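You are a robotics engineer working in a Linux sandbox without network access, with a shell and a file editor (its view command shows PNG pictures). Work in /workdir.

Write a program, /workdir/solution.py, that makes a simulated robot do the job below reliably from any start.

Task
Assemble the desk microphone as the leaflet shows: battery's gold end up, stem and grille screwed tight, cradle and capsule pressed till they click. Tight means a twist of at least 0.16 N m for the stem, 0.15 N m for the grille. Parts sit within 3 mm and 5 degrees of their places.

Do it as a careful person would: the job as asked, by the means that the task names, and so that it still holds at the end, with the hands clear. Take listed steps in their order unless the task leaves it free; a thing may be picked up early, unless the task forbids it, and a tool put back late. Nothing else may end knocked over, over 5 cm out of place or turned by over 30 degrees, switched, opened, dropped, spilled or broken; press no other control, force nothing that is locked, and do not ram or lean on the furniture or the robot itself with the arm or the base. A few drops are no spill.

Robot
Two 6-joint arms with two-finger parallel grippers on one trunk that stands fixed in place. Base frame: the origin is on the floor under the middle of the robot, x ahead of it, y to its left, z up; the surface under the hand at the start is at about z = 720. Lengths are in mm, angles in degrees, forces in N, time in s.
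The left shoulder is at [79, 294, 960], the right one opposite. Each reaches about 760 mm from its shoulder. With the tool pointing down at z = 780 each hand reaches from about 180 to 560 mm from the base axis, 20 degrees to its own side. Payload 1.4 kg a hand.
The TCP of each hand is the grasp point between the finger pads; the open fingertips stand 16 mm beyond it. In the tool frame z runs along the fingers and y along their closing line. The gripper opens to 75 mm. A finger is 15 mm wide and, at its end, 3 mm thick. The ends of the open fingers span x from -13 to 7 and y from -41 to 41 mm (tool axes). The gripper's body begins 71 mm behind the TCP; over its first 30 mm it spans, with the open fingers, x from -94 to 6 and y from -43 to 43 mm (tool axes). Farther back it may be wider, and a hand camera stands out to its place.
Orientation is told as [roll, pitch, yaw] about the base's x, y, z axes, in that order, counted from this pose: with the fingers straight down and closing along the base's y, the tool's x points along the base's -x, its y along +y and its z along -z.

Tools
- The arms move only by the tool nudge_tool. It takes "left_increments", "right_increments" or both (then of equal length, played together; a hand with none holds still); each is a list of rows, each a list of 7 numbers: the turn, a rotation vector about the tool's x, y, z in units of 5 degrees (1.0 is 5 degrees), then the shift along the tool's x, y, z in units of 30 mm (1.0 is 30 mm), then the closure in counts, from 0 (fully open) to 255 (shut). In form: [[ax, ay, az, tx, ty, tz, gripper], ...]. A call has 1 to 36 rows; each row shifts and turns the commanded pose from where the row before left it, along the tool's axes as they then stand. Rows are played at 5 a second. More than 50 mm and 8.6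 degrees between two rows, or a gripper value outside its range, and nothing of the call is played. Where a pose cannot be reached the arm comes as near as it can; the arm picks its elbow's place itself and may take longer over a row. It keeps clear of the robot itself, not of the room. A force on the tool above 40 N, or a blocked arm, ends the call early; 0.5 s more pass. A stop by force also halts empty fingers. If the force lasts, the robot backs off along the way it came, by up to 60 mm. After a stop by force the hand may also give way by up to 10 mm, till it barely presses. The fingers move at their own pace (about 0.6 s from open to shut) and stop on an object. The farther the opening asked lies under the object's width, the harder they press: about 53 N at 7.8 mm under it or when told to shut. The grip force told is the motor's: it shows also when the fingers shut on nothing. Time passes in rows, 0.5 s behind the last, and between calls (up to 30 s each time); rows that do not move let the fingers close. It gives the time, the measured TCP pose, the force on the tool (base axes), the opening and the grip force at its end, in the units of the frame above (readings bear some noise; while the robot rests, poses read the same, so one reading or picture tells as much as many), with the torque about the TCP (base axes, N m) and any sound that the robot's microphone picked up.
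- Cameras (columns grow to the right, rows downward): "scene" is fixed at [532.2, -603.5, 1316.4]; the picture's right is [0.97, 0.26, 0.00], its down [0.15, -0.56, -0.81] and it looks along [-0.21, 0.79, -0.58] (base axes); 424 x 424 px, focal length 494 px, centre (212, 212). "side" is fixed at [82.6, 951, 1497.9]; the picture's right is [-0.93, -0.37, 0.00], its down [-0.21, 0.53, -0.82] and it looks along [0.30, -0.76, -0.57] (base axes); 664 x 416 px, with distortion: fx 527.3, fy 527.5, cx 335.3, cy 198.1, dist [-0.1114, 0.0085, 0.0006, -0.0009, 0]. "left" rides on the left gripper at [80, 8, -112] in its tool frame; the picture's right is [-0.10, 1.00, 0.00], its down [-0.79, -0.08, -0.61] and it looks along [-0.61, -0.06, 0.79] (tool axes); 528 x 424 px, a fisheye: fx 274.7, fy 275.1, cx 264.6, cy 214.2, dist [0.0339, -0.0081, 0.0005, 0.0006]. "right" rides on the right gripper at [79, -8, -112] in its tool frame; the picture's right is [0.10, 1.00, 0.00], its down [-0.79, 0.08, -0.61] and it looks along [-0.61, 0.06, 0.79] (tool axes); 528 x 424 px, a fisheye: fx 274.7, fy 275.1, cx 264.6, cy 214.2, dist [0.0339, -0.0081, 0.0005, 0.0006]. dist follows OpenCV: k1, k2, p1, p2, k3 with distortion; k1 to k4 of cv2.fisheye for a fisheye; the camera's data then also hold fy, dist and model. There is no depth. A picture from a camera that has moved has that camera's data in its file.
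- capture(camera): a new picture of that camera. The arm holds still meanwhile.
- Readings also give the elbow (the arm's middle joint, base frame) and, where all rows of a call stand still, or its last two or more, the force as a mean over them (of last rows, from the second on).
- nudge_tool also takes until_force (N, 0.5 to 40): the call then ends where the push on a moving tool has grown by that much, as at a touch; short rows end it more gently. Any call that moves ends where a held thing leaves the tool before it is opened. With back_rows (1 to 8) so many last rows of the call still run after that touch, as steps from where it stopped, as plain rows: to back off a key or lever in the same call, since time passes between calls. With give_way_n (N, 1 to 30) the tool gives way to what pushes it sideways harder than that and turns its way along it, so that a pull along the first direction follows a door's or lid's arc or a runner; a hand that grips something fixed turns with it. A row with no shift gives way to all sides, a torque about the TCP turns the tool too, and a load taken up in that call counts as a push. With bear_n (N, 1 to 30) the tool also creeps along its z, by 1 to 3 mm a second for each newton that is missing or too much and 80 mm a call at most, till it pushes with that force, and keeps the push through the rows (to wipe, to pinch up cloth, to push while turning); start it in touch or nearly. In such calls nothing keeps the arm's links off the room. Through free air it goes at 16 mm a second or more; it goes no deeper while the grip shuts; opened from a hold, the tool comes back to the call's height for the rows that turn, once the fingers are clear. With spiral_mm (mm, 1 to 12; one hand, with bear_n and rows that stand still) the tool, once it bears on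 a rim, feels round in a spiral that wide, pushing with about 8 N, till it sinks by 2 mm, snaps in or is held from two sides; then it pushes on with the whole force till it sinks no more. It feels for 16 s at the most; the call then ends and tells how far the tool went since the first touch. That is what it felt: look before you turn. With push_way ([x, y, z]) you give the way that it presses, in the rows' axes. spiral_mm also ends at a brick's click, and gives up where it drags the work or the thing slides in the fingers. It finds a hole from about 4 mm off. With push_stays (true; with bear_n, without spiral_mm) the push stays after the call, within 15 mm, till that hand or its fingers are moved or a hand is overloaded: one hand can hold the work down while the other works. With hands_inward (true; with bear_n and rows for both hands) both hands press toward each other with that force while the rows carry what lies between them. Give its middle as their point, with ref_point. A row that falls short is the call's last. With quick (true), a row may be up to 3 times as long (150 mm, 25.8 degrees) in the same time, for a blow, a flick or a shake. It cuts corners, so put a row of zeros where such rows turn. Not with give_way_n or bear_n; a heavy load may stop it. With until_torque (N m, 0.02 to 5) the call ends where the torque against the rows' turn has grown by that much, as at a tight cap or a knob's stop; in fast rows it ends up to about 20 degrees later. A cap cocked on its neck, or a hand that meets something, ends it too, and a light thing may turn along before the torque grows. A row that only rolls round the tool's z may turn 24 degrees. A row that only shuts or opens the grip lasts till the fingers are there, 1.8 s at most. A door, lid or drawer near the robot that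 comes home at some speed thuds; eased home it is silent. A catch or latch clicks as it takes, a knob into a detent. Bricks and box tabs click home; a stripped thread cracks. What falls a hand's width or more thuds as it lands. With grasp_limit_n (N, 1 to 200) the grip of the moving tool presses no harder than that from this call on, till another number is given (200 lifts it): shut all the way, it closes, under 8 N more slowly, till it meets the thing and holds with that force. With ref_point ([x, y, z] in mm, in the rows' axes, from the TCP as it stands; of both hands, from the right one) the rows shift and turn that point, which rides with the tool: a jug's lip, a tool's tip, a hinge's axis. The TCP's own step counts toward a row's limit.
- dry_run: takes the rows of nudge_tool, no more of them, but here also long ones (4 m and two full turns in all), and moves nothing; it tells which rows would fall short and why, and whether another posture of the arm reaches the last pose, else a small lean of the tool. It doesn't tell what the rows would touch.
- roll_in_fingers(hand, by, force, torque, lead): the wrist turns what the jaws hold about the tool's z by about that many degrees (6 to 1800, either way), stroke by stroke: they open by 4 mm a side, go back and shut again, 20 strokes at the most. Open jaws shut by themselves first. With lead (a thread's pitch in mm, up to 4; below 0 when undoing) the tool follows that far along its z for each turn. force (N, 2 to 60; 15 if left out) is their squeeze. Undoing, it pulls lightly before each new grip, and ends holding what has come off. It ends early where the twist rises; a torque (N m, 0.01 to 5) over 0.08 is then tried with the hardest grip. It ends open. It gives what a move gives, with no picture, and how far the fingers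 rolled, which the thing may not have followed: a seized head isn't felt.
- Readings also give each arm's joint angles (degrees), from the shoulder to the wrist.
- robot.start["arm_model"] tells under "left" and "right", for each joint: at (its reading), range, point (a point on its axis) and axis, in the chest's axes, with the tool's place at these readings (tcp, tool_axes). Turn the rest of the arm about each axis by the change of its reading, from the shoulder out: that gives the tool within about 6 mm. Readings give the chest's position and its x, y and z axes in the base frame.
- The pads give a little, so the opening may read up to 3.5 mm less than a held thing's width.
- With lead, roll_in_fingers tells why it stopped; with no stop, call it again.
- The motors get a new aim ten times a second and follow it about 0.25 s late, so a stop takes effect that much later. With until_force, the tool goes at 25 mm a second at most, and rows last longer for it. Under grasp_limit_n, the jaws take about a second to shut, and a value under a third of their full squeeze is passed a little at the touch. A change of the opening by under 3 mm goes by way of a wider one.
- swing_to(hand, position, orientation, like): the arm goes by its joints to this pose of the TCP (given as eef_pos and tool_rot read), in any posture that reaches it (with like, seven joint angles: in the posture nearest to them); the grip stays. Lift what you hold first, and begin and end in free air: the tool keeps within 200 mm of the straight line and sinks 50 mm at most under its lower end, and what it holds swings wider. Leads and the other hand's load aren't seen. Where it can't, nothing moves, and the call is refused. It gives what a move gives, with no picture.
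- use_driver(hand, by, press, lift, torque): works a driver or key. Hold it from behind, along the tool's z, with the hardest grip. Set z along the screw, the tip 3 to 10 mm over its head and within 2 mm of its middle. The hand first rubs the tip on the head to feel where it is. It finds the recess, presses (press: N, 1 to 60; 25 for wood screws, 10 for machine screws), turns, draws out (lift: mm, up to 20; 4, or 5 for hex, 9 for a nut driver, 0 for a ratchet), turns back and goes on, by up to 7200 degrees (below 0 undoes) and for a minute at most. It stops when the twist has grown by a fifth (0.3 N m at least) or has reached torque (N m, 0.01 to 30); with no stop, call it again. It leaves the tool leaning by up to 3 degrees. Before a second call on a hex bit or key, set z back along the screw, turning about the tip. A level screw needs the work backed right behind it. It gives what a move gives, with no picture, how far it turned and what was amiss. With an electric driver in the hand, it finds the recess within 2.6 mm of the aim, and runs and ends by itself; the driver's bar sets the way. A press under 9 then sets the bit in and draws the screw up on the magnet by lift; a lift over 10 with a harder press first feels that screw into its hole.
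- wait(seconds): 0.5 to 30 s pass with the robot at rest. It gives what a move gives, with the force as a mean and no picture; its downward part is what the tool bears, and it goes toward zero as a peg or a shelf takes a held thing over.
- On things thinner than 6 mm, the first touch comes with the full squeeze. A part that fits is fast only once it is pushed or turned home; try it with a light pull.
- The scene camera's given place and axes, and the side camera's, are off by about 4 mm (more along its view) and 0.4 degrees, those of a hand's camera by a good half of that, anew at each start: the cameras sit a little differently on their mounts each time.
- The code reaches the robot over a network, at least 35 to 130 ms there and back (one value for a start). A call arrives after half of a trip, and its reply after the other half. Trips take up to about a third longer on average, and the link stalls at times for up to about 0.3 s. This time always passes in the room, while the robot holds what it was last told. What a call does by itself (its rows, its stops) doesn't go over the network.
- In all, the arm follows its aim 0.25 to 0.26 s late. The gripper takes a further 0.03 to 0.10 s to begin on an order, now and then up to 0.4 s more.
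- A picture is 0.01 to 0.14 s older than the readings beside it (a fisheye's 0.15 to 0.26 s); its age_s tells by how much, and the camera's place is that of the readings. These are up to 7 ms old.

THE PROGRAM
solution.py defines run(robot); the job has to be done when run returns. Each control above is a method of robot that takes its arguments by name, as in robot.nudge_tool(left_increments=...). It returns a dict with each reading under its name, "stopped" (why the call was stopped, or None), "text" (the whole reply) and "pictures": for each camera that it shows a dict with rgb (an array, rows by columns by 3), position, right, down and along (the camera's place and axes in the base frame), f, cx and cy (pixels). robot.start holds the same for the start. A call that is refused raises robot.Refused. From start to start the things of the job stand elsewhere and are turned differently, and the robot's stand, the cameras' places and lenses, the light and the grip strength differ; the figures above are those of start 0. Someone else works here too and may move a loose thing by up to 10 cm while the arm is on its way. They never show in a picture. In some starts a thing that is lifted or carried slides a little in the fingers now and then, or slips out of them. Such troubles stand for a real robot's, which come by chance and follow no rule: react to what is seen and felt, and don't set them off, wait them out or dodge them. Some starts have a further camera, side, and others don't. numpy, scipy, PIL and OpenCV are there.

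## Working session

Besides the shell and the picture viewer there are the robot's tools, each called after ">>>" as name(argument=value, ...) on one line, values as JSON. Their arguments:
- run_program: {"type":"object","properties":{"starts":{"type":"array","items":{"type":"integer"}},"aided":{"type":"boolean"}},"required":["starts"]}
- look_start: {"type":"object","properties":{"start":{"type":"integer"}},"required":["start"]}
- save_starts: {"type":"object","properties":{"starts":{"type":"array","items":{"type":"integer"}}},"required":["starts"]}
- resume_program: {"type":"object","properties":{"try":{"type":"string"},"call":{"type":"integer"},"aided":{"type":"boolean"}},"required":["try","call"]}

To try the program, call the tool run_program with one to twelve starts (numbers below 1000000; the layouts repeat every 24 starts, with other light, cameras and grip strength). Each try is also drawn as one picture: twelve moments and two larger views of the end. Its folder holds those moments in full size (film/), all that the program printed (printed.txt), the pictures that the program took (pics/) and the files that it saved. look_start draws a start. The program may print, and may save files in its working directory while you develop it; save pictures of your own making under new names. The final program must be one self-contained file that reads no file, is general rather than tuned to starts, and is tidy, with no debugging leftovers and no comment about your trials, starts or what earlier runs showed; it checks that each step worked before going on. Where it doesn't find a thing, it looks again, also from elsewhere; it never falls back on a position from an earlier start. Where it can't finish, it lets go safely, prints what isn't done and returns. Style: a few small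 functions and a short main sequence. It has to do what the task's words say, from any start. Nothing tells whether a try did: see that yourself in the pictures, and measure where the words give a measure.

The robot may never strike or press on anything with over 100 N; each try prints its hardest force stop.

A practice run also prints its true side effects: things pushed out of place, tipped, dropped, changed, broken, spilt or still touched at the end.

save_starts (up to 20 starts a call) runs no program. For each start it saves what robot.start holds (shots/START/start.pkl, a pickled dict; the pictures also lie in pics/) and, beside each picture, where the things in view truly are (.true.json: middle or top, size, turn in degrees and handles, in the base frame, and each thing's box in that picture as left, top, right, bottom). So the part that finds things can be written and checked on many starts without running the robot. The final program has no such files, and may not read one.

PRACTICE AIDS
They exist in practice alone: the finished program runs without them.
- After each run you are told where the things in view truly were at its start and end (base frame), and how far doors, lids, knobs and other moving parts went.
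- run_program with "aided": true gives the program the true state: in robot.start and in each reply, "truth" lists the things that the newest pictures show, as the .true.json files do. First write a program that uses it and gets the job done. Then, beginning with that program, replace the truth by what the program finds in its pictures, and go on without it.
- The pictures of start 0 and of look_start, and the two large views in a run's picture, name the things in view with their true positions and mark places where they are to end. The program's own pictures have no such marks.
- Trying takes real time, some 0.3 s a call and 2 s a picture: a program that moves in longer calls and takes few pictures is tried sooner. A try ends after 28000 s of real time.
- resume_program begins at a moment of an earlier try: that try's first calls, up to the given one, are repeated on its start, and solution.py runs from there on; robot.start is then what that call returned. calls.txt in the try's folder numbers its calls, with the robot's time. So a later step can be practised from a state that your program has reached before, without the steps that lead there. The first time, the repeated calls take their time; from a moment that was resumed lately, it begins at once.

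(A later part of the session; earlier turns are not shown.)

```bash
cd /workdir && ls && wc -l src/*.py && ls tools && cat src/a_geom.py src/b_vision.py
```

```text
pics
runs
shots
solution.py
src
src_old
src_old2
src_old3
src_old4
src_old5
start0
state_a.pkl
state_b.pkl
state_c.pkl
state_d.pkl
state_e.pkl
state_f.pkl
state_g.pkl
state_h.pkl
state_i.pkl
state_j.pkl
state_k.pkl
state_l.pkl
state_m.pkl
state_n.pkl
state_o.pkl
state_p.pkl
state_q.pkl
tools
view
  206 src/a_geom.py
  251 src/b_vision.py
  112 src/c_arm.py
  197 src/d_move.py
  142 src/e_find.py
  144 src/f_world.py
  119 src/g_plan.py
  316 src/h_job.py
 1487 total
__pycache__
ba.py
build.sh
c1.py
c2.py
c3.py
c4.py
c5.py
c6.py
c7.py
c8.py
dev.py
dev_solution.py
dv.py
ed.py
h.py
kin.py
last.sh
ld.py
lg.sh
m.py
mic.py
mic_old.py
mont.py
p1.py
p2.py
p3.py
py
replay.py
st.sh
summ.py
sv.py
t1.py
t10.py
t11.py
t12.py
t13.py
t14.py
t15.py
t16.py
t17.py
t18.py
t19.py
t2.py
t20.py
t21.py
t3.py
t4.py
t5.py
t6.py
t7.py
t8.py
t9.py
vis.py
"""Assembles the desk microphone with two light arms and their hand cameras.

Lengths are in mm, angles in degrees, poses are 4x4 matrices in the base frame.
The arms' readings are some degrees off, so every picture is matched against edge models of the
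parts, and a Kalman filter estimates the parts' poses and each arm's errors together.
"""
import functools
import itertools
from collections import namedtuple

import cv2
import numpy as np
from scipy.ndimage import distance_transform_edt
from scipy.spatial import ConvexHull
from scipy.spatial.distance import cdist
from scipy.spatial.transform import Rotation

TABLE_Z = 720.0
X, Y, Z = np.eye(3)
RANDOM = np.random.default_rng(0)


class Trouble(Exception):
    """A step did not work."""


# ---------------------------------------------------------------------------------- poses

def frame(shift=(0, 0, 0), turn=(0, 0, 0)):
    """Pose(s) from shift(s) and rotation vector(s)."""
    shift, turn = np.broadcast_arrays(np.asarray(shift, float), np.asarray(turn, float))
    pose = np.zeros(shift.shape[:-1] + (4, 4))
    rotation = Rotation.from_rotvec(np.radians(turn).reshape(-1, 3))
    pose[..., :3, :3] = rotation.as_matrix().reshape(shift.shape + (3,))
    pose[..., :3, 3], pose[..., 3, 3] = shift, 1
    return pose


def spin(axis, angle):
    return frame(turn=np.multiply.outer(angle, axis))


def turn_of(pose):
    return Rotation.from_matrix(pose[..., :3, :3]).as_rotvec(degrees=True)


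def carry(pose, points):
    """Points (n, 3) given in the frame of pose(s), in the frame that those are given in."""
    return points @ np.swapaxes(pose[..., :3, :3], -1, -2) + pose[..., None, :3, 3]


def inv(pose):
    return np.linalg.inv(pose)


def norm(vectors):
    return np.linalg.norm(vectors, axis=-1)


def adjoint(pose):
    """Maps a small shift and turn along a pose's own axes to the same about the base's origin."""
    axes = pose[:3, :3]
    lever = np.radians(np.cross(pose[:3, 3], axes.T).T)
    return np.block([[axes, lever], [np.zeros((3, 3)), axes]])


def apart(one, other):
    """The distance and the angle between two poses."""
    way = inv(one) @ other
    return np.array([norm(way[..., :3, 3]).max(), norm(turn_of(way)).max()])


def straight(start, end, shift, turn):
    """Poses on the straight way from start to end, at most such a shift and turn apart."""
    shares = np.linspace(0, 1, int(max(apart(start, end) / (shift, turn))) + 2)[1:, None]
    poses = start @ frame(turn=shares * turn_of(inv(start) @ end))
    poses[:, :3, 3] += shares * (end[:3, 3] - start[:3, 3])
    return poses


def raised(pose, height):
    return frame(np.multiply.outer(height, Z)) @ pose


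# --------------------------------------------------------------------------------- shapes

def ring(radius, z, centre=(0, 0), count=32):
    angles = np.linspace(0, 2 * np.pi, count, endpoint=False)
    return np.c_[radius * np.cos(angles) + centre[0], radius * np.sin(angles) + centre[1],
                 np.full(count, z)]


def lathe(*profile, centre=(0, 0)):
    return np.vstack([ring(radius, z, centre) for radius, z in profile])


def oblong(x0, x1, y0, y1, z, corner=0.0):
    """A level rectangle with rounded corners."""
    arc = ring(corner, z, count=16) if corner else np.tile([0.0, 0, z], (16, 1))
    centres = [(x1 - corner, y1 - corner), (x0 + corner, y1 - corner),
               (x0 + corner, y0 + corner), (x1 - corner, y0 + corner)]
    return np.array([arc[(4 * k + j) % 16] + [*centres[k], 0] for k in range(4) for j in range(5)])


def box(x0, x1, y0, y1, z0, z1):
    return np.array(list(itertools.product((x0, x1), (y0, y1), (z0, z1))), float)


def along(start, end, spacing):
    """Rows of (point, direction) along a line."""
    length, count = norm(end - start), max(1, round(norm((end - start) / spacing)))
    return [[*(start + (end - start) * (k + 0.5) / count), *((end - start) / length)]
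            for k in range(count) if length > 0.1]


class Shape:
    """Convex solids, and closed lines on them that show as edges."""

    def __init__(self, solids, lines=(), sunk=(), spacing=3.0, outlined=True):
        self.solids = [np.array(solid, float) for solid in solids]
        self.planes, edges = [], []
        for solid in self.solids:
            hull = ConvexHull(solid)
            self.planes.append(np.unique(hull.equations.round(3), axis=0))
            for face, k in itertools.product(range(len(hull.simplices) * outlined), range(3)):
                other = hull.neighbors[face, k]
                sides = hull.equations[[face, other], :3]
                if other > face and sides[0] @ sides[1] < 0.9999:
                    ends = solid[np.delete(hull.simplices[face], k)]
                    edges += [[*row, *sides.ravel(), 1.5] for row in along(*ends, spacing)]
        for depth, group in ((1.5, lines), (10, sunk)):
            for line in map(np.array, group):
                for ends in zip(line, np.roll(line, -1, axis=0)[:len(line) - (len(line) == 2)]):
                    edges += [[*row, *Z, *-Z, depth] for row in along(*ends, spacing)]
        self.edges = np.array(edges).reshape(-1, 13)
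        self.height = max(solid[:, 2].max() for solid in self.solids)

    def edges_from(self, eye):
        """Points, directions and depths below the surface of the lines and the outline."""
        view = eye - self.edges[:, :3]
        one, other = ((view * self.edges[:, k:k + 3]).sum(1) for k in (6, 9))
        edges = self.edges[one * other < 0]
        return edges[:, :3], edges[:, 3:6], edges[:, 12]

    def hides(self, points, eye, depths, grown):
        """Whether the solids, grown by so much, stand between the eye and the points."""
        view = eye - points
        starts = points + view * (depths / norm(view))[:, None]
        hidden = np.zeros(len(points), bool)
        for planes in self.planes:
            rate = view @ planes[:, :3].T + 1e-9
            crossing = (grown - planes[:, 3] - starts @ planes[:, :3].T) / rate
            enter = np.where(rate < 0, crossing, 0).max(1).clip(0)
            hidden |= enter < np.where(rate > 0, crossing, 1).min(1).clip(None, 1)
        return hidden

    def distance(self, points):
        """A lower bound on the points' distance from the solids."""
        result = np.full(points.shape[:-1], np.inf)
        for solid, planes in zip(self.solids, self.planes):
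            gap = norm(np.maximum(0, np.maximum(solid.min(0) - points, points - solid.max(0))))
            near = gap < 75
            faces = (points[near] @ planes[:, :3].T + planes[:, 3]).max(-1)
            gap[near] = np.where(faces > 0, np.maximum(faces, gap[near]), faces)
            result = np.minimum(result, gap)
        return result


def finger(side):
    """A finger in the tool's frame, with its pad in the plane y = 0."""
    tip = [(-8, 0, 15.4), (5.3, 0, 15.4), (5.4, 2.1, 15.4), (-8, 2.1, 15.4)]
    waist = [(-29, 0, -16.7), (7.6, 0, -16.7), (7.6, 6.1, -16.7), (-29, 6.1, -16.7)]
    root = [(-52, 0, -50), (7.9, 0, -50), (7.9, 19.8, -50), (-52, 19.8, -50)]
    lines = [[(-7.7, 0, 13.9), (-39.4, 0, -32)], [(5.44, 2.2, 14.24), (7.61, 6.12, -16.7)],
             [(7.61, 6.12, -16.7), (7.88, 19.79, -49.9)], [(-5.9, 0.23, 15), (-0.9, 0.35, 15.36)]]
    solids = [tip + waist, waist + root, box(-94, 11, 0, 23, -72, -50)]
    return Shape([np.array(solid) * (1, side, 1) for solid in solids],
                 [np.array(line) * (1, side, 1) for line in lines], outlined=False)


STUD, SOCKET, PLATE = 11.5, -46.5, 17.5       # on the foot: two places along its y, and its top
SHEET = np.array([(-210.4, -60.3, 4.7), (210.4, -60.3, 4.7), (210.4, 17.2, 295), (-210.4, 17.2, 295)])
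DISC = [carry(frame((0, 0, 146), (90, 0, 0)), ring(30, z)) for z in (-3.8, 3.8)]
SHAPES = {
    "foot": Shape([np.vstack([oblong(-w, w, -w - 11.6, w + 11.6, z, 12)
                              for w, z in ((51, 0), (52, 1.5), (52, 15.8), (50.5, PLATE))]),
                   lathe((4.8, PLATE), (4.8, 29), (4, 30), centre=(0, STUD))],
                  [oblong(-6.6, 6.6, SOCKET - 4.6, SOCKET + 4.6, PLATE)], spacing=5),
    "stem": Shape([lathe((13, 0), (13, 35.3), (12.4, 36)), lathe((5.9, 36), (5.9, 46.8), (4.8, 48))],
                  [ring(12.5, 36), ring(4.8, 48, count=12)]),
    "cradle": Shape([lathe((12, 0), (12, 12)), lathe((26.7, 12), (26.7, 40.7))], [ring(22.1, 41), ring(26.7, 40.7)]),
    "body": Shape([lathe((20, 0), (20.9, 1.3), (20.9, 59), (19.5, 61)), lathe((18.5, 61), (18.5, 70.9))],
                  [ring(13.65, 70.8), ring(18.4, 70.9)], sunk=[ring(7.5, 64, count=16)]),
    "battery": Shape([lathe((6.9, 0.4), (6.9, 48.7))], [ring(6.75, 48.7, count=16), ring(6.95, 33.6, count=16)]),
    "capsule": Shape([lathe((12.9, 0), (12.9, 30), (11, 32))], [ring(10.5, 32.1)]),
    "sleeve": Shape([lathe((17.4, 0), (17.4, 29.2), (15, 32))], [ring(17.4, 29.2)]),
    "grille": Shape([lathe((22, 0), (22, 43.4), (19, 47))], [ring(19, 47), ring(21.9, 43.4)]),
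    "shield": Shape([box(-6, 6, -4, 4, 1.3, 14), box(-7, 7, -5, 5, 14, 29.5), lathe((3.5, 29.5), (3.5, 117)),
                     np.vstack(DISC)], [oblong(-7, 7, -5, 5, 29.5)], spacing=(3, 1, 7)),
    "holder": Shape([np.vstack([oblong(-86, 38, -18, 18, z, 4) for z in (0, 16.2)])],
                    [oblong(-86, 38, -18, 18, 16.2, 4), ring(7.5, 16.2, (-66, 0), 16)], spacing=6),
    "leaflet": Shape([np.vstack([SHEET, oblong(-210, 210, -60, 60, 0)])], [SHEET], spacing=12,
                     outlined=False),
}
FINGERS = {side: finger(side) for side in (-1, 1)}
PALM = Shape([box(-94, 8, -45, 45, -101, -58)], outlined=False)


# ------------------------------------------------------------------------------- pictures

MATERIALS = {                                 # logs of brightness, redness and blueness; their spreads
    "table": (-0.15, -0.01, 0, 0.5, 0.035, 0.03), "mirror": (-0.5, -0.02, 0, 0.35, 0.04, 0.03),
    "steel": (-0.1, 0.13, 0.075, 0.45, 0.03, 0.035), "white": (0.25, 0.13, 0.06, 0.25, 0.04, 0.04),
    "dark": (-1.3, 0.14, 0.11, 0.7, 0.04, 0.04), "black": (-2.3, 0.13, 0.1, 0.4, 0.1, 0.07),
    "cord": (-1.7, 0.4, 0.02, 0.4, 0.2, 0.05), "blue": (-1.4, -0.27, 0.62, 0.45, 0.14, 0.2),
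    "green": (-0.9, -0.45, -0.38, 0.4, 0.18, 0.15), "gold": (-0.5, 0.22, -0.62, 0.5, 0.08, 0.22),
    "orange": (-0.6, 0.72, -0.72, 0.7, 0.17, 0.22),
}


class Picture:
    """A hand camera's fisheye picture, prepared for finding edges."""

    def __init__(self, data):
        self.data = data
        self.rgb = cv2.GaussianBlur(data["rgb"].astype(np.float32) / 255, (0, 0), 0.6)
        self.size = np.array(self.rgb.shape[1::-1])
        self.slopes = [cv2.Sobel(self.rgb, cv2.CV_32F, *order, ksize=1) / 2 for order in ((1, 0), (0, 1))]
        gain = 1 / (0.25 + cv2.blur(self.rgb.max(2), (9, 9)))
        across = [norm(self.slopes[0] * np.float32(np.cos(a)) + self.slopes[1] * np.float32(np.sin(a))) * gain
                  for a in np.arange(8) * np.pi / 8]
        clear = [np.maximum(across[k] - across[k - 4], 0) for k in range(8)]
        self.edginess = np.array([cv2.GaussianBlur(c / (c + 0.03), (0, 0), 0.7) for c in clear])

    def materials(self):
        """How well each pixel's colour, beside the green table's, fits each material (0 to 1)."""
        red, green, blue = np.moveaxis(np.log(self.rgb + 0.04), -1, 0)
        colours = np.dstack([green, red - green, blue - green])
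        plain = colours[(green > -1.7) & (abs(colours[..., 1:]) < 0.35).all(-1)]
        greenness = -plain[:, 1:].mean(1)
        colours -= np.median(plain[greenness > np.percentile(greenness, 95) - 0.04], axis=0)
        return {name: 1 / (1 + (norm((colours - row[:3]) / row[3:]) / 2.5) ** 4) for name, row in MATERIALS.items()}

    def project(self, points):
        """Pixels of points in the camera's frame."""
        data = self.data
        radius = norm(points[..., :2]) + 1e-9
        angle = np.arctan2(radius, points[..., 2])
        scale = angle * np.polyval([*data["dist"][::-1], 1], np.minimum(angle, 1.4) ** 2) / radius
        return points[..., :2] * scale[..., None] * (data["f"], data["fy"]) + (data["cx"] - 0.5, data["cy"] - 0.5)

    def shows(self, pixels):
        offset = np.abs(pixels - self.size / 2)
        return (offset < self.size / 2 - 4).all(-1) & (norm(offset) < 0.55 * self.size[0])

    def index(self, pixels):
        return tuple(np.moveaxis(np.rint(pixels).clip(0, self.size - 1).astype(int), -1, 0)[::-1])

    def edge_score(self, pixels, normals):
        """How clearly the picture has an edge across each normal (0 to 1)."""
        bins = np.rint(np.arctan2(normals[..., 1], normals[..., 0]) * 8 / np.pi).astype(int) % 8
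        return self.edginess[(bins, *self.index(pixels))]

    def nearest_edges(self, pixels, normals, reach):
        """How far along each normal the best edge lies, and how much to trust it."""
        steps = np.arange(-reach - 1, reach + 1.1, 0.5)
        probes = (pixels[:, None] + steps[:, None] * normals[:, None]).astype(np.float32)
        dx, dy = (cv2.remap(slope, probes, None, cv2.INTER_LINEAR) for slope in self.slopes)
        nx, ny = normals.T[..., None, None]
        across, lengthwise = norm(dx * nx + dy * ny), norm(dy * nx - dx * ny)
        mid = across[:, 2:-2]
        peak = (mid >= across[:, 1:-3]) & (mid > across[:, 3:-1]) & (mid > 1.5 * lengthwise[:, 2:-2])
        best = (peak * np.sqrt(mid) * np.exp(-0.5 * (steps[2:-2] / reach) ** 2)).argmax(1) + 2
        before, top, after = (across[np.arange(len(best)), best + k] for k in (-2, 0, 2))
        offsets = steps[best] + (0.5 * (before - after) / (before - 2 * top + after - 1e-9)).clip(-0.5, 0.5)
        return offsets, peak.any(1) * ((top - 0.008) / 0.04).clip(0, 1)


# --------------------------------------------------------------------------------- filter

class Filter:
    """The joint covariance of all that is estimated."""

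    def __init__(self):
        self.covariance, self.members = np.zeros((0, 0)), []

    def add(self, member, spread):
        count = len(self.covariance)
        self.covariance = np.pad(self.covariance, (0, len(spread)))
        self.members.append(member)
        index = np.arange(count, count + len(spread))
        self.loosen(index, spread)
        return index

    def loosen(self, index, spread, kept=0.0):
        """Keeps a share of these values' errors, and adds new ones."""
        self.covariance[:, index] *= kept
        self.covariance.T[:, index] *= kept
        self.covariance[index, index] += np.square(spread)

    def nudge(self, step):
        for member in self.members:
            member.nudge(step[member.index])

    def gain(self, rows):
        spread = self.covariance @ rows.T
        return np.linalg.solve(rows @ spread + np.eye(len(rows)), spread.T).T


class Body:
    """Something rigid whose pose is estimated, on its parent (None: the room)."""

    def __init__(self, name, shape, estimate):
        self.name, self.shape, self.estimate = name, shape, estimate
        self.parent, self.local, self.known, self.seen, self.rated, self.tries = None, np.eye(4), False, False, 0, 0
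        self.index = estimate.add(self, np.zeros(6))
        self.freedom = np.array([1, 1, 0, 0, 0, name in ("foot", "holder", "leaflet")])

    @property
    def pose(self):
        return self.parent.pose @ self.local if self.parent else self.local

    @property
    def root(self):
        """The body that it rides on in the end, or itself."""
        return self.parent.root if isinstance(self.parent, Body) else self

    def put(self, parent, local, spread):
        self.parent, self.local, self.known, self.seen = parent, local, True, False
        self.estimate.loosen(self.index, spread)

    def lose(self):
        """Takes the body to be somewhere on the table, most likely under where it was."""
        self.put(None, frame((*self.pose[:2, 3], TABLE_Z)), np.zeros(6))
        self.known = False

    def slacken(self, spread):
        """Lets the body have shifted and turned by so much in its parent's frame."""
        root = adjoint(inv(self.local)) * spread
        self.estimate.covariance[np.ix_(self.index, self.index)] += root @ root.T

    def slacken_own(self, spread):
        """Lets the body have shifted and turned by so much along its own axes."""
        self.estimate.loosen(self.index, spread, 1)

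    def nudge(self, step):
        self.local = self.local @ frame(step[:3], step[3:])

    def motion(self):
        """How the body moves with each estimated value."""
        motion = self.parent.motion() if self.parent else np.zeros((6, len(self.estimate.covariance)))
        motion[:, self.index] += adjoint(self.pose)
        return motion


def hidden(points, camera, bodies, depths=1.5):
    """Which points, each allowed to lie so deep under a surface, these bodies hide from the camera."""
    result, depths = np.zeros(len(points), bool), np.broadcast_to(depths, len(points))
    for body in bodies:
        there, left = inv(body.pose), ~result
        result[left] = body.shape.hides(carry(there, points[left]), (there @ camera.pose)[:3, 3], depths[left],
                                        2.0 if body.name == "hand" else -0.6)
    return result


class Sighting:
    """A body's visible edges in one picture."""

    def __init__(self, body, camera, picture, others):
        self.body, self.camera, self.picture = body, camera, picture
        view = inv(camera.pose) @ body.pose
        points, directions, depths = body.shape.edges_from(inv(view)[:3, 3])
        keep = picture.shows(picture.project(carry(view, points)))
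        keep[keep] = ~hidden(carry(body.pose, points[keep]), camera, others, depths[keep])
        self.points, self.directions = points[keep], directions[keep]
        self.share, self.score, self.seen = keep.sum() / max(len(keep), 1), 0.0, False

    def linearise(self):
        """Pixels, edge normals, the pixels' change with the body's pose, and that pose's change
        with each estimated value."""
        view, project = inv(self.camera.pose) @ self.body.pose, self.picture.project
        pixels = project(carry(view, self.points))
        ahead = project(carry(view, self.points + 0.1 * self.directions)) - pixels
        normals = ahead[:, ::-1] * (1, -1) / (norm(ahead)[:, None] + 1e-12)
        steps = 0.01 * np.eye(6)
        change = (project(carry(view @ frame(steps[:, :3], steps[:, 3:]), self.points)) - pixels) / 0.01
        motion = adjoint(inv(self.body.pose)) @ (self.body.motion() - self.camera.motion())
        return pixels, normals, change, motion

    def search(self, spread=None):
        """Finds the step to the best fitting pose, within a spread or what the estimate allows."""
        pixels, normals, change, motion = self.linearise()
        values, vectors = np.linalg.eigh(motion @ self.body.estimate.covariance @ motion.T)
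        root = vectors * np.sqrt(values.clip(0)) if spread is None else spread
        change = np.tensordot(root.T, change, 1)
        blur = np.sqrt((change ** 2).sum((0, 2)).mean())
        best = np.zeros(6)
        for width, count in ((1.6, int(np.clip(40 * blur ** 2, 100, 5000))), (3 / max(blur, 3), 300), (1 / max(blur, 2), 200)):
            tries = best + np.vstack([np.zeros(6), RANDOM.normal(0, width, (count, 6))])
            scores = self.picture.edge_score(pixels + np.tensordot(tries, change, 1), normals).mean(1)
            winner = np.argmax(scores - 0.003 * (tries ** 2).sum(1))
            best = tries[winner]
        self.step, self.score, self.blur = root @ best, scores[winner], blur

    def equations(self, reach, step=np.zeros(6)):
        """Six weighted equations on the estimated values, from the edges near the body's."""
        pixels, normals, change, motion = self.linearise()
        slopes = (change * normals).sum(-1).T
        offsets, trust = self.picture.nearest_edges(pixels + np.tensordot(step, change, 1), normals, reach)
        self.quality = np.mean(trust.clip(0, 0.3) / 0.3 * (abs(offsets) < 0.8))
        weights = trust / (1 + (3 * offsets / reach) ** 2) ** 2
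        weights = np.sqrt(weights / (1 + weights.sum() / 30)) / 0.35
        basis, triangle = np.linalg.qr(slopes * weights[:, None])
        return triangle @ motion, basis.T @ (weights * (offsets + slopes @ step))

    def match(self, spread):
        """Searches for the body; the wider the search, the better it has to fit."""
        self.search(spread)
        rows, misses = self.equations(2, self.step)
        self.seen = self.score > np.interp(self.blur, (2, 8), (0.2, 0.45)) and self.quality > 0.3
        if self.seen and self.blur > 5 and self.body.name in PATCHES and self.body.parent is None:
            fit = self.body.pose @ frame(*np.split(self.step, 2))
            self.seen = likeness(PATCHES[self.body.name], fit, self.camera, self.picture) > 0.55
        return rows, misses


def absorb(estimate, camera, picture, bodies, others, spread=None):
    """Corrects the estimate by these bodies in a picture. Returns the sightings of those in view."""
    prior, moved, sightings = estimate.covariance.copy(), 0, {}
    for body in bodies * 2:
        body.seen = body in sightings and sightings[body].seen
        if body in sightings and (sightings[body].seen or sightings[body].blur < 3):
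            continue
        sighting = Sighting(body, camera, picture, [other for other in others if not other.name == body.name == "hand"])
        if len(sighting.points) < 14:
            continue
        sightings[body] = sighting
        rows, misses = sighting.match(spread)
        body.seen = sighting.seen
        if sighting.seen:
            gain = estimate.gain(rows)
            estimate.nudge(gain @ misses)
            estimate.covariance -= gain @ rows @ estimate.covariance
            moved = moved + gain @ misses
    seen = [sighting for sighting in sightings.values() if sighting.seen]
    if seen:
        estimate.covariance = prior
        for reach in (2.5, 2, 1.5, 1.5):
            rows, misses = map(np.concatenate, zip(*(sighting.equations(reach) for sighting in seen)))
            gain = estimate.gain(rows)
            step = gain @ (misses + rows @ moved) - moved
            estimate.nudge(step)
            moved = moved + step
        posterior = prior - gain @ rows @ prior
        estimate.covariance = (posterior + posterior.T) / 2
    return sightings
```

```bash
cd /workdir && cat src/c_arm.py src/d_move.py src/e_find.py
```

```text
# ----------------------------------------------------------------------------------- arms

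DOWN = spin(Y, 180)                           # the tool pointing down, closing along y
AXES = np.array([Z, Y, Y, Y, X, Z])
LINKS = np.array([(0, 0, 0), (20, 0, 0), (0, 0, 264), (245, 0, 60), (0, 0, -74), (0, 0, 0)], float)
STRAIGHT = -76.2                              # the elbow's angle near which the readings are far off
FLANGE = frame((-44, 0, -166.3)) @ DOWN
LIMITS = np.array([(-140, 140), (-88, 118), (-56, 85), (-178, -2), (-88, 88), (-118, 118)], float)


def joint_frames(joints):
    """The frames of the six joints and the tool, from the arm's mount."""
    frames, pose = [], np.eye(4)
    for link, axis, angle in zip(LINKS, AXES, np.moveaxis(joints, -1, 0)):
        pose = pose @ frame(link, np.multiply.outer(angle, axis))
        frames.append(pose)
    return np.stack(frames + [pose @ FLANGE], axis=-3)


def joints_for(tool):
    """Joint angles for tool pose(s) given from the arm's mount; out of reach, the elbow's is -90."""
    wrist = tool @ inv(FLANGE)
    x, y, z = np.moveaxis(wrist[..., :3, 3], -1, 0)
    swivel = np.degrees(np.arctan2(y, x))
    m = spin(Z, -swivel) @ wrist
    pitch = np.arctan2(m[..., 0, 2], m[..., 2, 2])
    out = np.hypot(x, y) - LINKS[1, 0] - LINKS[4, 2] * np.sin(pitch)
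    up = z - LINKS[4, 2] * np.cos(pitch)
    upper, fore = norm(LINKS[2:4])
    cosine = (out ** 2 + up ** 2 - upper ** 2 - fore ** 2) / (2 * upper * fore)
    bend = np.arccos(cosine.clip(-1, 1))
    shoulder = np.arctan2(out, up) - np.arctan2(fore * np.sin(bend), upper + fore * np.cos(bend))
    elbow = np.where(cosine < 1, bend - np.arctan2(LINKS[3, 0], LINKS[3, 2]), -np.pi / 2)
    angles = [shoulder, elbow, pitch - shoulder - elbow, np.arcsin(-m[..., 1, 2].clip(-1, 1)),
              np.arctan2(m[..., 1, 0], m[..., 1, 1])]
    return np.stack([swivel, *map(np.degrees, angles)], axis=-1)


def sag_levers(joints):
    """The lever (m) of the hand's weight about each joint."""
    frames = joint_frames(joints)
    hand = carry(frames[..., 6, :, :], np.array([(-44.0, 0, -125)]))
    axes = (frames[..., :6, :3, :3] @ AXES[..., None])[..., 0]
    return (np.cross(hand - frames[..., :6, :3, 3], -Z) * axes).sum(-1) / 1000


class Kinematics:
    """An arm's estimated errors: joint offsets, sag, play and the shift of its mount."""

    OFFSETS, SAG, PLAY, SHIFT = slice(0, 6), slice(6, 12), slice(12, 18), slice(18, 21)
    PLAY_SPREAD = np.array([0.25, 0.12, 0.18, 0.3, 0.3, 0.3])

    def __init__(self, side, estimate, start):
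        self.side, self.estimate = side, estimate
        swivel, shoulder = np.array(start["arm_model"][side]["point"][:2]) + start["chest position"]
        self.mount = np.array([*swivel[:2], shoulder[2]])
        self.errors = np.zeros(21)
        self.errors[self.SAG], self.joints = (0, 1, 2, 8, 8, 0), np.zeros(6)
        self.index = estimate.add(self, np.r_[1, 1, 1, 3, 2, 2.5, 0, 1, 2, 6, 6, 0, self.PLAY_SPREAD, 3, 3, 6])
        self.take(start)

    def take(self, reading):
        axes = Rotation.from_euler("xyz", reading[f"{self.side}_tool_rot"], degrees=True)
        self.read = frame(reading[f"{self.side}_eef_pos"], axes.as_rotvec(degrees=True)) @ DOWN
        joints = joints_for(frame(-self.mount) @ self.read)
        kept = 1 / (1 + abs(joints - self.joints) / 4)
        self.joints, self.levers = joints, sag_levers(joints)
        self.errors[self.PLAY] *= kept
        self.estimate.loosen(self.index[self.PLAY], self.PLAY_SPREAD * np.sqrt(1 - kept ** 2), kept)
        self.nudge(0)

    def doubt(self):
        self.estimate.loosen(self.index[self.PLAY], 6 * self.PLAY_SPREAD, 1)

    def bends(self, levers):
        return self.errors[self.OFFSETS] + self.errors[self.SAG] * levers + self.errors[self.PLAY]

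    def nudge(self, step):
        self.errors += step
        self.base = frame(self.mount + self.errors[self.SHIFT])
        self.frames = self.base @ joint_frames(self.joints + self.bends(self.levers))
        self.pose = self.frames[6]

    def motion(self):
        turns = np.array([adjoint(pose)[:, 3:] @ axis for pose, axis in zip(self.frames, AXES)]).T
        motion = np.zeros((6, len(self.estimate.covariance)))
        motion[:, self.index] = np.hstack([turns, turns * self.levers, turns, np.eye(6, 3)])
        return motion

    def solve(self, poses):
        """The true joint angles that put the tool at these poses."""
        return joints_for(inv(self.base) @ poses)

    def joints_read(self, poses):
        joints = self.solve(poses)
        return joints - self.bends(sag_levers(joints))

    def readings_at(self, poses):
        """What the tool's pose reads at these true poses."""
        return frame(self.mount) @ joint_frames(self.joints_read(poses))[..., 6, :, :]

    def slack(self, poses):
        """How far the joints are from their limits at these poses."""
        joints = self.joints_read(poses)
        return np.minimum((joints - LIMITS[:, 0]) / (1, 1, 2, 1, 1, 1), LIMITS[:, 1] - joints).min(-1)


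def camera_pose(data):
    axes = Rotation.from_matrix(np.array([data["right"], data["down"], data["along"]]).T)
    return frame(data["position"], axes.as_rotvec(degrees=True))


def beads(start, end, radius):
    """Balls (x, y, z, radius) that cover a rod."""
    count = int(norm(np.subtract(end, start)) / (1.2 * radius)) + 2
    return [[*point, radius] for point in np.linspace(start, end, count)]


def hand_balls(width):
    """Balls that cover the gripper and its camera, in the tool's frame."""
    balls = beads((-44, 0, -100), (-44, 0, -170), 33) + beads((0, 0, -122), (70, 0, -122), 10)
    for y in (-27, 0, 27):
        balls += beads((-77, y, -85), (-11, y, -85), 20)
    for z, front, back, radius in ((13, -6, 3, 2.5), (8, -9, 3, 3), (2, -13, 3, 3.5), (-6, -18, 3, 4),
                                   (-15, -24, 3, 5), (-27, -30, 1, 7), (-41, -38, -1, 10), (-58, -82, -2, 13)):
        for y in np.array((-1, 1)) * (width / 2 + 0.7 * radius):
            balls += beads((front, y, z), (back, y, z), radius)
    return np.array(balls + [[88, y, -122, 17] for y in (-9, 9)])


LINK_BALLS = {2: np.array(beads((0, 0, 30), (245, 0, 60), 34)),
              4: np.array([(64, 0, 0, 40), (35, 0, 0, 36), (-10, 0, 0, 36), (0, 0, 74, 42)], float)}
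PLATFORM = Shape([box(-100, 160, -450, 450, 780, 858)]
                 + [lathe((75, 858), (75, 1000), centre=(60, y)) for y in (-300, 300)], outlined=False)


def stance(point, heading, pitch=0):
    """The tool's pose at a point, with its fingers swung from straight down toward the heading."""
    return frame(point, np.multiply.outer(heading, Z)) @ spin(Y, -np.asarray(pitch)) @ DOWN


class Arm:
    """Moves one arm to true poses, clear of what is known."""

    def __init__(self, side, world):
        self.side, self.world, start = side, world, world.robot.start
        self.kin = Kinematics(side, world.estimate, start)
        self.camera = Body("camera", None, world.estimate)
        self.camera.put(self.kin, inv(self.kin.read) @ camera_pose(start["pictures"][side]), [2.3] * 3 + [0.25] * 3)
        self.hand = [Body("hand", shape, world.estimate) for shape in (FINGERS[-1], FINGERS[1], PALM)]
        self.rest = stance((230, 1.35 * self.kin.mount[1], 985), 0)
        self.aim, self.closure = self.kin.read, 0           # what the motors were last told
        self.held, self.grip, self.retreat = None, None, None

    @property
    def pose(self):
        return self.kin.pose

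    @property
    def other(self):
        return next(arm for arm in self.world.arms if arm is not self)

    def shift_to(self, pose, start):
        """The shift of the TCP, or of the underside of what is held, between two poses of the tool."""
        return ((pose - start) @ (self.held.local if self.held else np.eye(4)))[:3, 3]

    def take(self, reading):
        self.kin.take(reading)
        self.width, self.force = reading[f"{self.side}_width"], np.array(reading[f"{self.side}_force"])
        for body, side in zip(self.hand, (-1, 1, 0)):
            body.put(self.kin, frame(side * self.width / 2 * Y), [0, 0.3 * abs(side), 0, 0, 0, 0])

    def balls(self, poses, width, load=None):
        """Centres and radii of balls that cover the arm and its load at these poses."""
        frames = self.kin.base @ joint_frames(self.kin.solve(poses))
        groups = [(6, hand_balls(width)), *LINK_BALLS.items()]
        if load:
            groups.append((6, np.pad(carry(load.local, load.shape.edges[::9, :3]), ((0, 0), (0, 1)))))
        centres = [carry(frames[..., link, :, :], balls[:, :3]) for link, balls in groups]
        return np.concatenate(centres, -2), np.concatenate([balls[:, 3] for _, balls in groups])

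    def gaps(self, poses, width, ignored=(), beside=None):
        """Each ball's distance from the nearest obstacle; the other arm may be imagined elsewhere."""
        centres, radii = self.balls(poses, width, None if self.held in ignored else self.held)
        gaps = self.world.clearance(centres, [self.held, *ignored])
        theirs, sizes = self.other.balls(*beside or (self.other.pose, self.other.width))
        near = ((centres > theirs.min(0) - 110) & (centres < theirs.max(0) + 110)).all(-1)
        gaps[near] = np.minimum(gaps[near], (cdist(centres[near], theirs) - sizes).min(1))
        return gaps - radii

    def room(self, poses, width, ignored=(), beside=None):
        """How well the arm fits at these poses: 0 is touching or out of reach, 1 is ample."""
        room = (self.kin.slack(poses) / 16).clip(0, 1)
        reached = room > 0
        if reached.any():
            gaps = self.gaps(poses[reached], width, ignored, beside)
            ample, hand = np.full(gaps.shape[-1], 30.0), hand_balls(width)
            ample[:len(hand)] = np.interp(-hand[:, 2], (-13, 60, 120), (6, 20, 30))
            centres, radii = self.balls(poses[reached], width)
            tidy = np.interp((self.world.clutter_gaps(centres) - radii).min(-1), (0, 12), (0.5, 1))
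            room[reached] = np.minimum(room[reached], (gaps / ample).min(-1)) * tidy
        return room

    def rows(self, aims):
        steps = inv([self.aim, *aims[:-1]]) @ aims
        rows = [[*turn_of(step) / 5, *step[:3, 3] / 30, self.closure] for step in steps]
        return {f"{self.side}_increments": np.array(rows).tolist()}

    def allowed(self, poses):
        """Whether the robot's own check lets the arm through these poses."""
        aims = self.kin.readings_at(poses[::-(len(poses) // 36 + 1)][::-1])
        return "every row is in reach" in self.world.robot.dry_run(**self.rows(aims))["text"]

    def play(self, aims, shift=45, turn=8, **options):
        """Goes through poses as they read. Returns whether a stop on torque ended that."""
        aims = np.vstack([straight(*ends, shift, turn) for ends in itertools.pairwise([self.aim, *aims])])
        for first in range(0, len(aims), 36):
            reply = self.world.robot.nudge_tool(**self.rows(aims[first:first + 36]), **options)
            self.world.take(reply)
            self.aim = self.kin.read if reply["stopped"] else aims[:first + 36][-1]
            if reply["stopped"] and "torque grew" not in reply["stopped"]:
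                raise Trouble(reply["stopped"])
            if reply["stopped"]:
                return True
        return False

    def aims_for(self, poses):
        if self.kin.slack(poses).min() < min(self.kin.slack(self.pose), 0) - 2.5:
            raise Trouble(f"the {self.side} arm can't reach that far")
        return self.kin.readings_at(poses)

    def follow(self, poses, *pace):
        """Goes through true poses in free air."""
        self.play(self.aims_for(poses), *pace)
        if (apart(self.aim, self.kin.read) > (14, 5)).any():
            self.aim = self.kin.read
            raise Trouble(f"the {self.side} arm has fallen short")

    def creep(self, goal, way, pace=12, push=6, near=0.8, done=lambda: False):
        """Nears the goal along a way, mending its course step by step, till it is there or is
        held back with so many newtons."""
        mendings = 3
        for _ in range(40):
            miss, lag = self.shift_to(goal, self.pose), self.shift_to(self.aim, self.kin.read)
            left, resistance = miss @ way, min(-self.force @ way, lag @ way)
            mendings -= left < near
            there = left < near and (norm(miss - left * way) < near or mendings < 0)
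            if there or resistance > push or lag @ way > 5 + 2.5 * push or done():
                break
            step = min(np.clip(0.45 * left, 3, pace) + np.clip(0.4 * resistance - 1, 0, 4), max(left, 1.5))
            target, drift = self.aims_for(goal), 0.8 * (lag - lag @ way * way)
            ahead = self.shift_to(self.aim, target) @ way + step * (left >= near)
            self.play([frame(ahead * way + drift.clip(-3, 3)) @ target], 12, 4)

    def relax(self):
        """Stops pushing."""
        if apart(self.aim, self.kin.read)[0] > 4:
            self.play([self.kin.read], 10, 4)

    def leg(self, start, end, pace):
        """Poses on the joints' straight way from start to end, setting off and arriving gently."""
        start, end = self.kin.solve(start), self.kin.solve(end)
        poses = joint_frames(np.linspace(start, end, 6))[:, 6]
        stretch = abs(np.log(max(start[2] - STRAIGHT, 10) / max(end[2] - STRAIGHT, 10)))
        count = int(max(*7.9 * apart(poses[:-1], poses[1:]) * (1, 6) / pace, 18 * stretch)) + 2
        shares = np.sin(np.arange(1, count + 1) * np.pi / 2 / count) ** 2
        return self.kin.base @ joint_frames(start + np.outer(shares, end - start))[:, 6]

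    def ways_to(self, goal, margin, detours):
        """Yields short ways to the goal, as poses, that keep a margin from everything."""
        ends = np.array([self.pose, goal])
        places, leasts = self.balls(ends, self.width, self.held)[0], self.gaps(ends, self.width)

        def clear(start, end):
            poses = self.leg(start, end, 22)
            gone = norm(self.balls(poses, self.width, self.held)[0][:, None] - places)
            needed = np.minimum(leasts.min(1)[:, None] - 2 + 0.01 * margin * gone, margin).min(1)
            return (self.gaps(poses, self.width) > needed).all()

        def near(end):
            inward = (self.kin.mount - end[:3, 3]) * (1, 1, 0)
            shifts = RANDOM.uniform((-0.05, 0), (0.4, 260), (detours, 2)) @ np.array([inward, Z])
            shifts += RANDOM.normal(0, 0.15, (detours, 3)) * norm(shifts)[:, None]
            poses = frame(shifts) @ end @ frame(np.outer(RANDOM.uniform(-40, 0, detours), Z))
            poses = poses @ spin(Y, RANDOM.normal(0, 0.08, detours) * norm(shifts))
            return [end] + [via for via in poses[self.kin.slack(poses) > 4] if clear(end, via)]

        ways = np.array([(ends[0], *vias, goal) for vias in itertools.product(near(ends[0]), near(goal))])
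        lengths = norm(np.diff(self.kin.solve(ways), axis=1) * (4, 4, 3, 2, 2, 1)).sum(1)
        ways = list(ways[lengths.argsort()])
        for way in ways[:40] + ways[40::len(ways) // 150 + 1]:
            if clear(*way[1:3]):
                yield np.vstack([self.leg(a, b, 36) for a, b in itertools.pairwise(way) if (a != b).any()])

    def travel(self, goal):
        """Goes to a pose by a way that keeps clear of everything."""
        if (apart(self.pose, goal) < (10, 4)).all():
            return
        for margin, detours in ((25, 1), (25, 25), (18, 60), (8, 120)):
            for way in itertools.islice(self.ways_to(goal, margin, detours), 4):
                if self.allowed(way):
                    return self.follow(way)
        raise Trouble(f"the {self.side} arm has no clear way")

    def set_grip(self, width, **options):
        self.closure = float(np.clip(255 * (1 - width / 75), 0, 255))
        self.play([self.aim], **options)


# -------------------------------------------------------------------------------- finding

def patch(materials, points):
    """Points that show one of these materials, with the way that they face."""
    points = np.array(points, float)
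    return materials.split(), points, np.broadcast_to(Z, points.shape)


def cap(materials, z, *radii):
    return patch(materials, np.vstack([ring(radius, z, count=12) for radius in radii]))


def wall(materials, radius, *heights):
    points = np.vstack([ring(radius, z, count=8) for z in heights])
    return materials.split(), points, points * (1, 1, 0) / radius


def on_sheet(across, up):
    return [SHEET[0] + a * (SHEET[1] - SHEET[0]) + u * (SHEET[3] - SHEET[0]) for a in across for u in up]


PATCHES = {                                   # the first two serve the coarse search
    "foot": [patch("dark", np.vstack([oblong(-44, 44, -56, 56, PLATE, 12)[::2], ring(28, PLATE, count=10)])),
             patch("table", [row[:3] for ends in itertools.pairwise(oblong(-62, 62, -74, 74, 9)[[0, 5, 10, 15, 0]])
                             for row in along(*ends, 25)]),
             patch("black", oblong(-3, 3, SOCKET - 1.5, SOCKET + 1.5, PLATE)[::5])],
    "holder": [patch("white", [(x, y, 16.2) for x in (-80, -50, -35, -20, 20, 32) for y in (-12, 12)]),
               patch("table", [(x, y, 8) for x in (-95, -55, -25, 5, 47) for y in (-30, 30)] + [(-98, 0, 8), (50, 0, 8)]),
               patch("dark black", np.vstack([ring(2, 21, count=4), ring(3, 16.2, (-66, 0), 4)]))],
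    "leaflet": [patch("white steel", on_sheet(np.linspace(0.02, 0.98, 16), [0.02])),
                patch("table", [(x, -68, 0) for x in np.linspace(-200, 200, 16)]),
                patch("white steel", on_sheet([0.02, 0.98], [0.02, 0.05, 0.08, 0.11])),
                patch("table", on_sheet([-0.02, 1.02], [0, 0.02, 0.04, 0.06]))],
    "body": [wall("blue", 20.9, 10, 25, 40), cap("steel", 71, 16), cap("table blue", 71, 26)],
    "cradle": [cap("dark black", 41, 10, 23), cap("table", 27, 38), wall("cord black", 26.7, 20, 33)],
    "grille": [cap("steel", 47, 7, 16), cap("table mirror", 47, 27), wall("mirror", 22, 12, 30)],
    "sleeve": [cap("orange", 32, 6, 13), wall("orange", 17.4, 8, 20), cap("table orange", 32, 22)],
    "capsule": [cap("dark", 32, 3, 7), wall("gold", 12.9, 8, 20), cap("table gold", 32, 17)],
    "battery": [cap("gold", 48.7, 4.5), wall("green", 6.9, 8, 17, 26), cap("table gold green", 48.7, 11)],
    "stem": [cap("steel", 36, 9.5), cap("table mirror", 36, 17), wall("mirror", 13, 10, 22)],
}
HELD_PATCHES = {name: patches[:1] + patches[2:] if name in ("cradle", "grille", "stem") else patches[:2]
                for name, patches in PATCHES.items()}
HELD_PATCHES["shield"] = [wall("black dark", 3.5, *range(35, 115, 15)), wall("black dark", 5, 8, 18, 26)]
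SLIDE = np.array([0.5, 0.1, 0.5, 0.1, 0.6, 0.1])  # how far a thing may slide between the pads unnoticed
NEEDED = {"foot": 1.42, "holder": 1.3, "leaflet": 1.1, "body": 1.2, "cradle": 1.3, "grille": 1.27,
          "sleeve": 1.2, "capsule": 1.25, "battery": 1.1, "stem": 1.23}       # the rating that counts as a find
LEEWAY = np.diag([1.5, 1.5, 2.5, 1, 1, 1.5])  # how far a find by colours may be from the edges' fit


def likeness(patches, poses, camera, picture, others=()):
    """How well the picture's colours fit the patches at these poses (0 to 1)."""
    views, shares = inv(camera.pose) @ poses, []
    eyes = inv(views)[..., None, :3, 3]
    for materials, points, normals in patches:
        pixels = picture.project(carry(views, points))
        weights = (((eyes - points) * normals).sum(-1) / norm(eyes - points)).clip(0) * picture.shows(pixels)
        if others:
            weights *= ~hidden(carry(poses, points), camera, others)
        fits = np.max([picture.materials[name][picture.index(pixels)] for name in materials], axis=0)
        doubt = 0.05 * len(points)
        shares.append(((weights * fits).sum(-1) + 0.3 * doubt) / (weights.sum(-1) + doubt))
    return np.prod(shares, axis=0) ** (1 / len(shares))


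def candidates(body, poses, camera, picture):
    """The few poses near these at which the body's colours fit best."""
    patches = PATCHES[body.name][:4 if body.name == "leaflet" else 2]
    scores = likeness(patches, poses, camera, picture)
    for _ in range(5):
        if not len(scores) or scores.max() < 0.45:
            break
        pose = poses[scores.argmax()]
        scores[(norm(poses[:, :3, 3] - pose[:3, 3]) < 25) & (poses[:, :3, 0] @ pose[:3, 0] > 0.8)] = 0
        for width in (3, 1.5):
            tries = pose @ frame(*np.split(RANDOM.normal(0, width, (150, 6)) * body.freedom, 2, axis=1))
            pose = tries[likeness(patches, tries, camera, picture).argmax()]
        yield pose


def rating(body, pose, camera, picture, others):
    """How well colours and edges fit the body near a pose (0 to 2), and what share of it is in view."""
    kept, (body.parent, body.local) = (body.parent, body.local), (None, pose)
    sighting = Sighting(body, camera, picture, [body, *others])
    if len(sighting.points) >= 14:
        sighting.search(LEEWAY)
        fit = pose @ frame(*np.split(sighting.step, 2))
        sighting.score += likeness(PATCHES[body.name], fit, camera, picture, others)
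    body.parent, body.local = kept
    return sighting.score, sighting.share


def best_fit(body, poses, camera, picture, others):
    """The best rating of the body near any of these poses, and that pose."""
    found = [(rating(body, pose, camera, picture, others)[0], pose) for pose in candidates(body, poses, camera, picture)]
    return max(found, key=lambda pair: pair[0], default=(0, None))


def slid_fit(arm, picture, local, widths):
    """The best pose of the held part near one between the pads, and how well it fits (0 to 2)."""
    body, kept = arm.held, arm.held.local
    for width in widths:
        body.local = local
        sighting = Sighting(body, arm.camera, picture, [body, *arm.hand])
        if len(sighting.points) >= 14:
            sighting.search(adjoint(inv(local)) * (width, 0.3, width, 0.3, 1.3 * width, 0.3))
            local = local @ frame(*np.split(sighting.step, 2))
    body.local = kept
    colours = likeness(HELD_PATCHES[body.name], arm.pose @ local, arm.camera, picture, arm.hand)
    return sighting.score + colours, local


def follow_slide(arm, picture):
    """Searches for the held part wherever it may have slid, and takes a clearly better fit."""
    body, down = arm.held, -arm.pose[2, :3] * (1, 0, 1)
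    present = slid_fit(arm, picture, body.local, [0.7])[0]
    slides = [frame(depth * down, turn * Y) for depth in (0, 10, 20) for turn in (-15, 0, 15)]
    best, local = max((slid_fit(arm, picture, slide @ body.local, (3.5, 1)) for slide in slides), key=lambda fit: fit[0])
    arm.world.log_slide(arm, present, best, local)
    if best > present + 0.12:
        body.put(arm.kin, local, np.full(6, 0.3))
        body.slacken(2 * SLIDE)
    body.slacken(SLIDE)


def poses_in_view(body, camera, picture, others):
    """Poses all over the table at which the picture might show the body."""
    yaws = {"foot": range(0, 360, 15), "holder": range(-165, 0, 15)}.get(body.name, [0])
    places = table_grid(10 if body.freedom[5] else 5).reshape(-1, 3)
    first = PATCHES[body.name][0]
    places = places[likeness([first], frame(places), camera, picture) > (0.15 if body.freedom[5] else 0.31)]
    middles = places + first[1][:, 2].mean() * Z
    keep = picture.shows(picture.project(carry(inv(camera.pose), middles))) & ~hidden(middles, camera, others)
    for other in others:
        keep &= other.shape.distance(carry(inv(other.pose), places + 15 * Z)) > 4
    return frame(places[keep, None], np.outer(yaws, Z)).reshape(-1, 4, 4)


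def table_grid(step):
    return np.moveaxis(np.mgrid[130:790:step, -460:500:step, TABLE_Z:TABLE_Z + 1], 0, -1)[:, :, 0]
```

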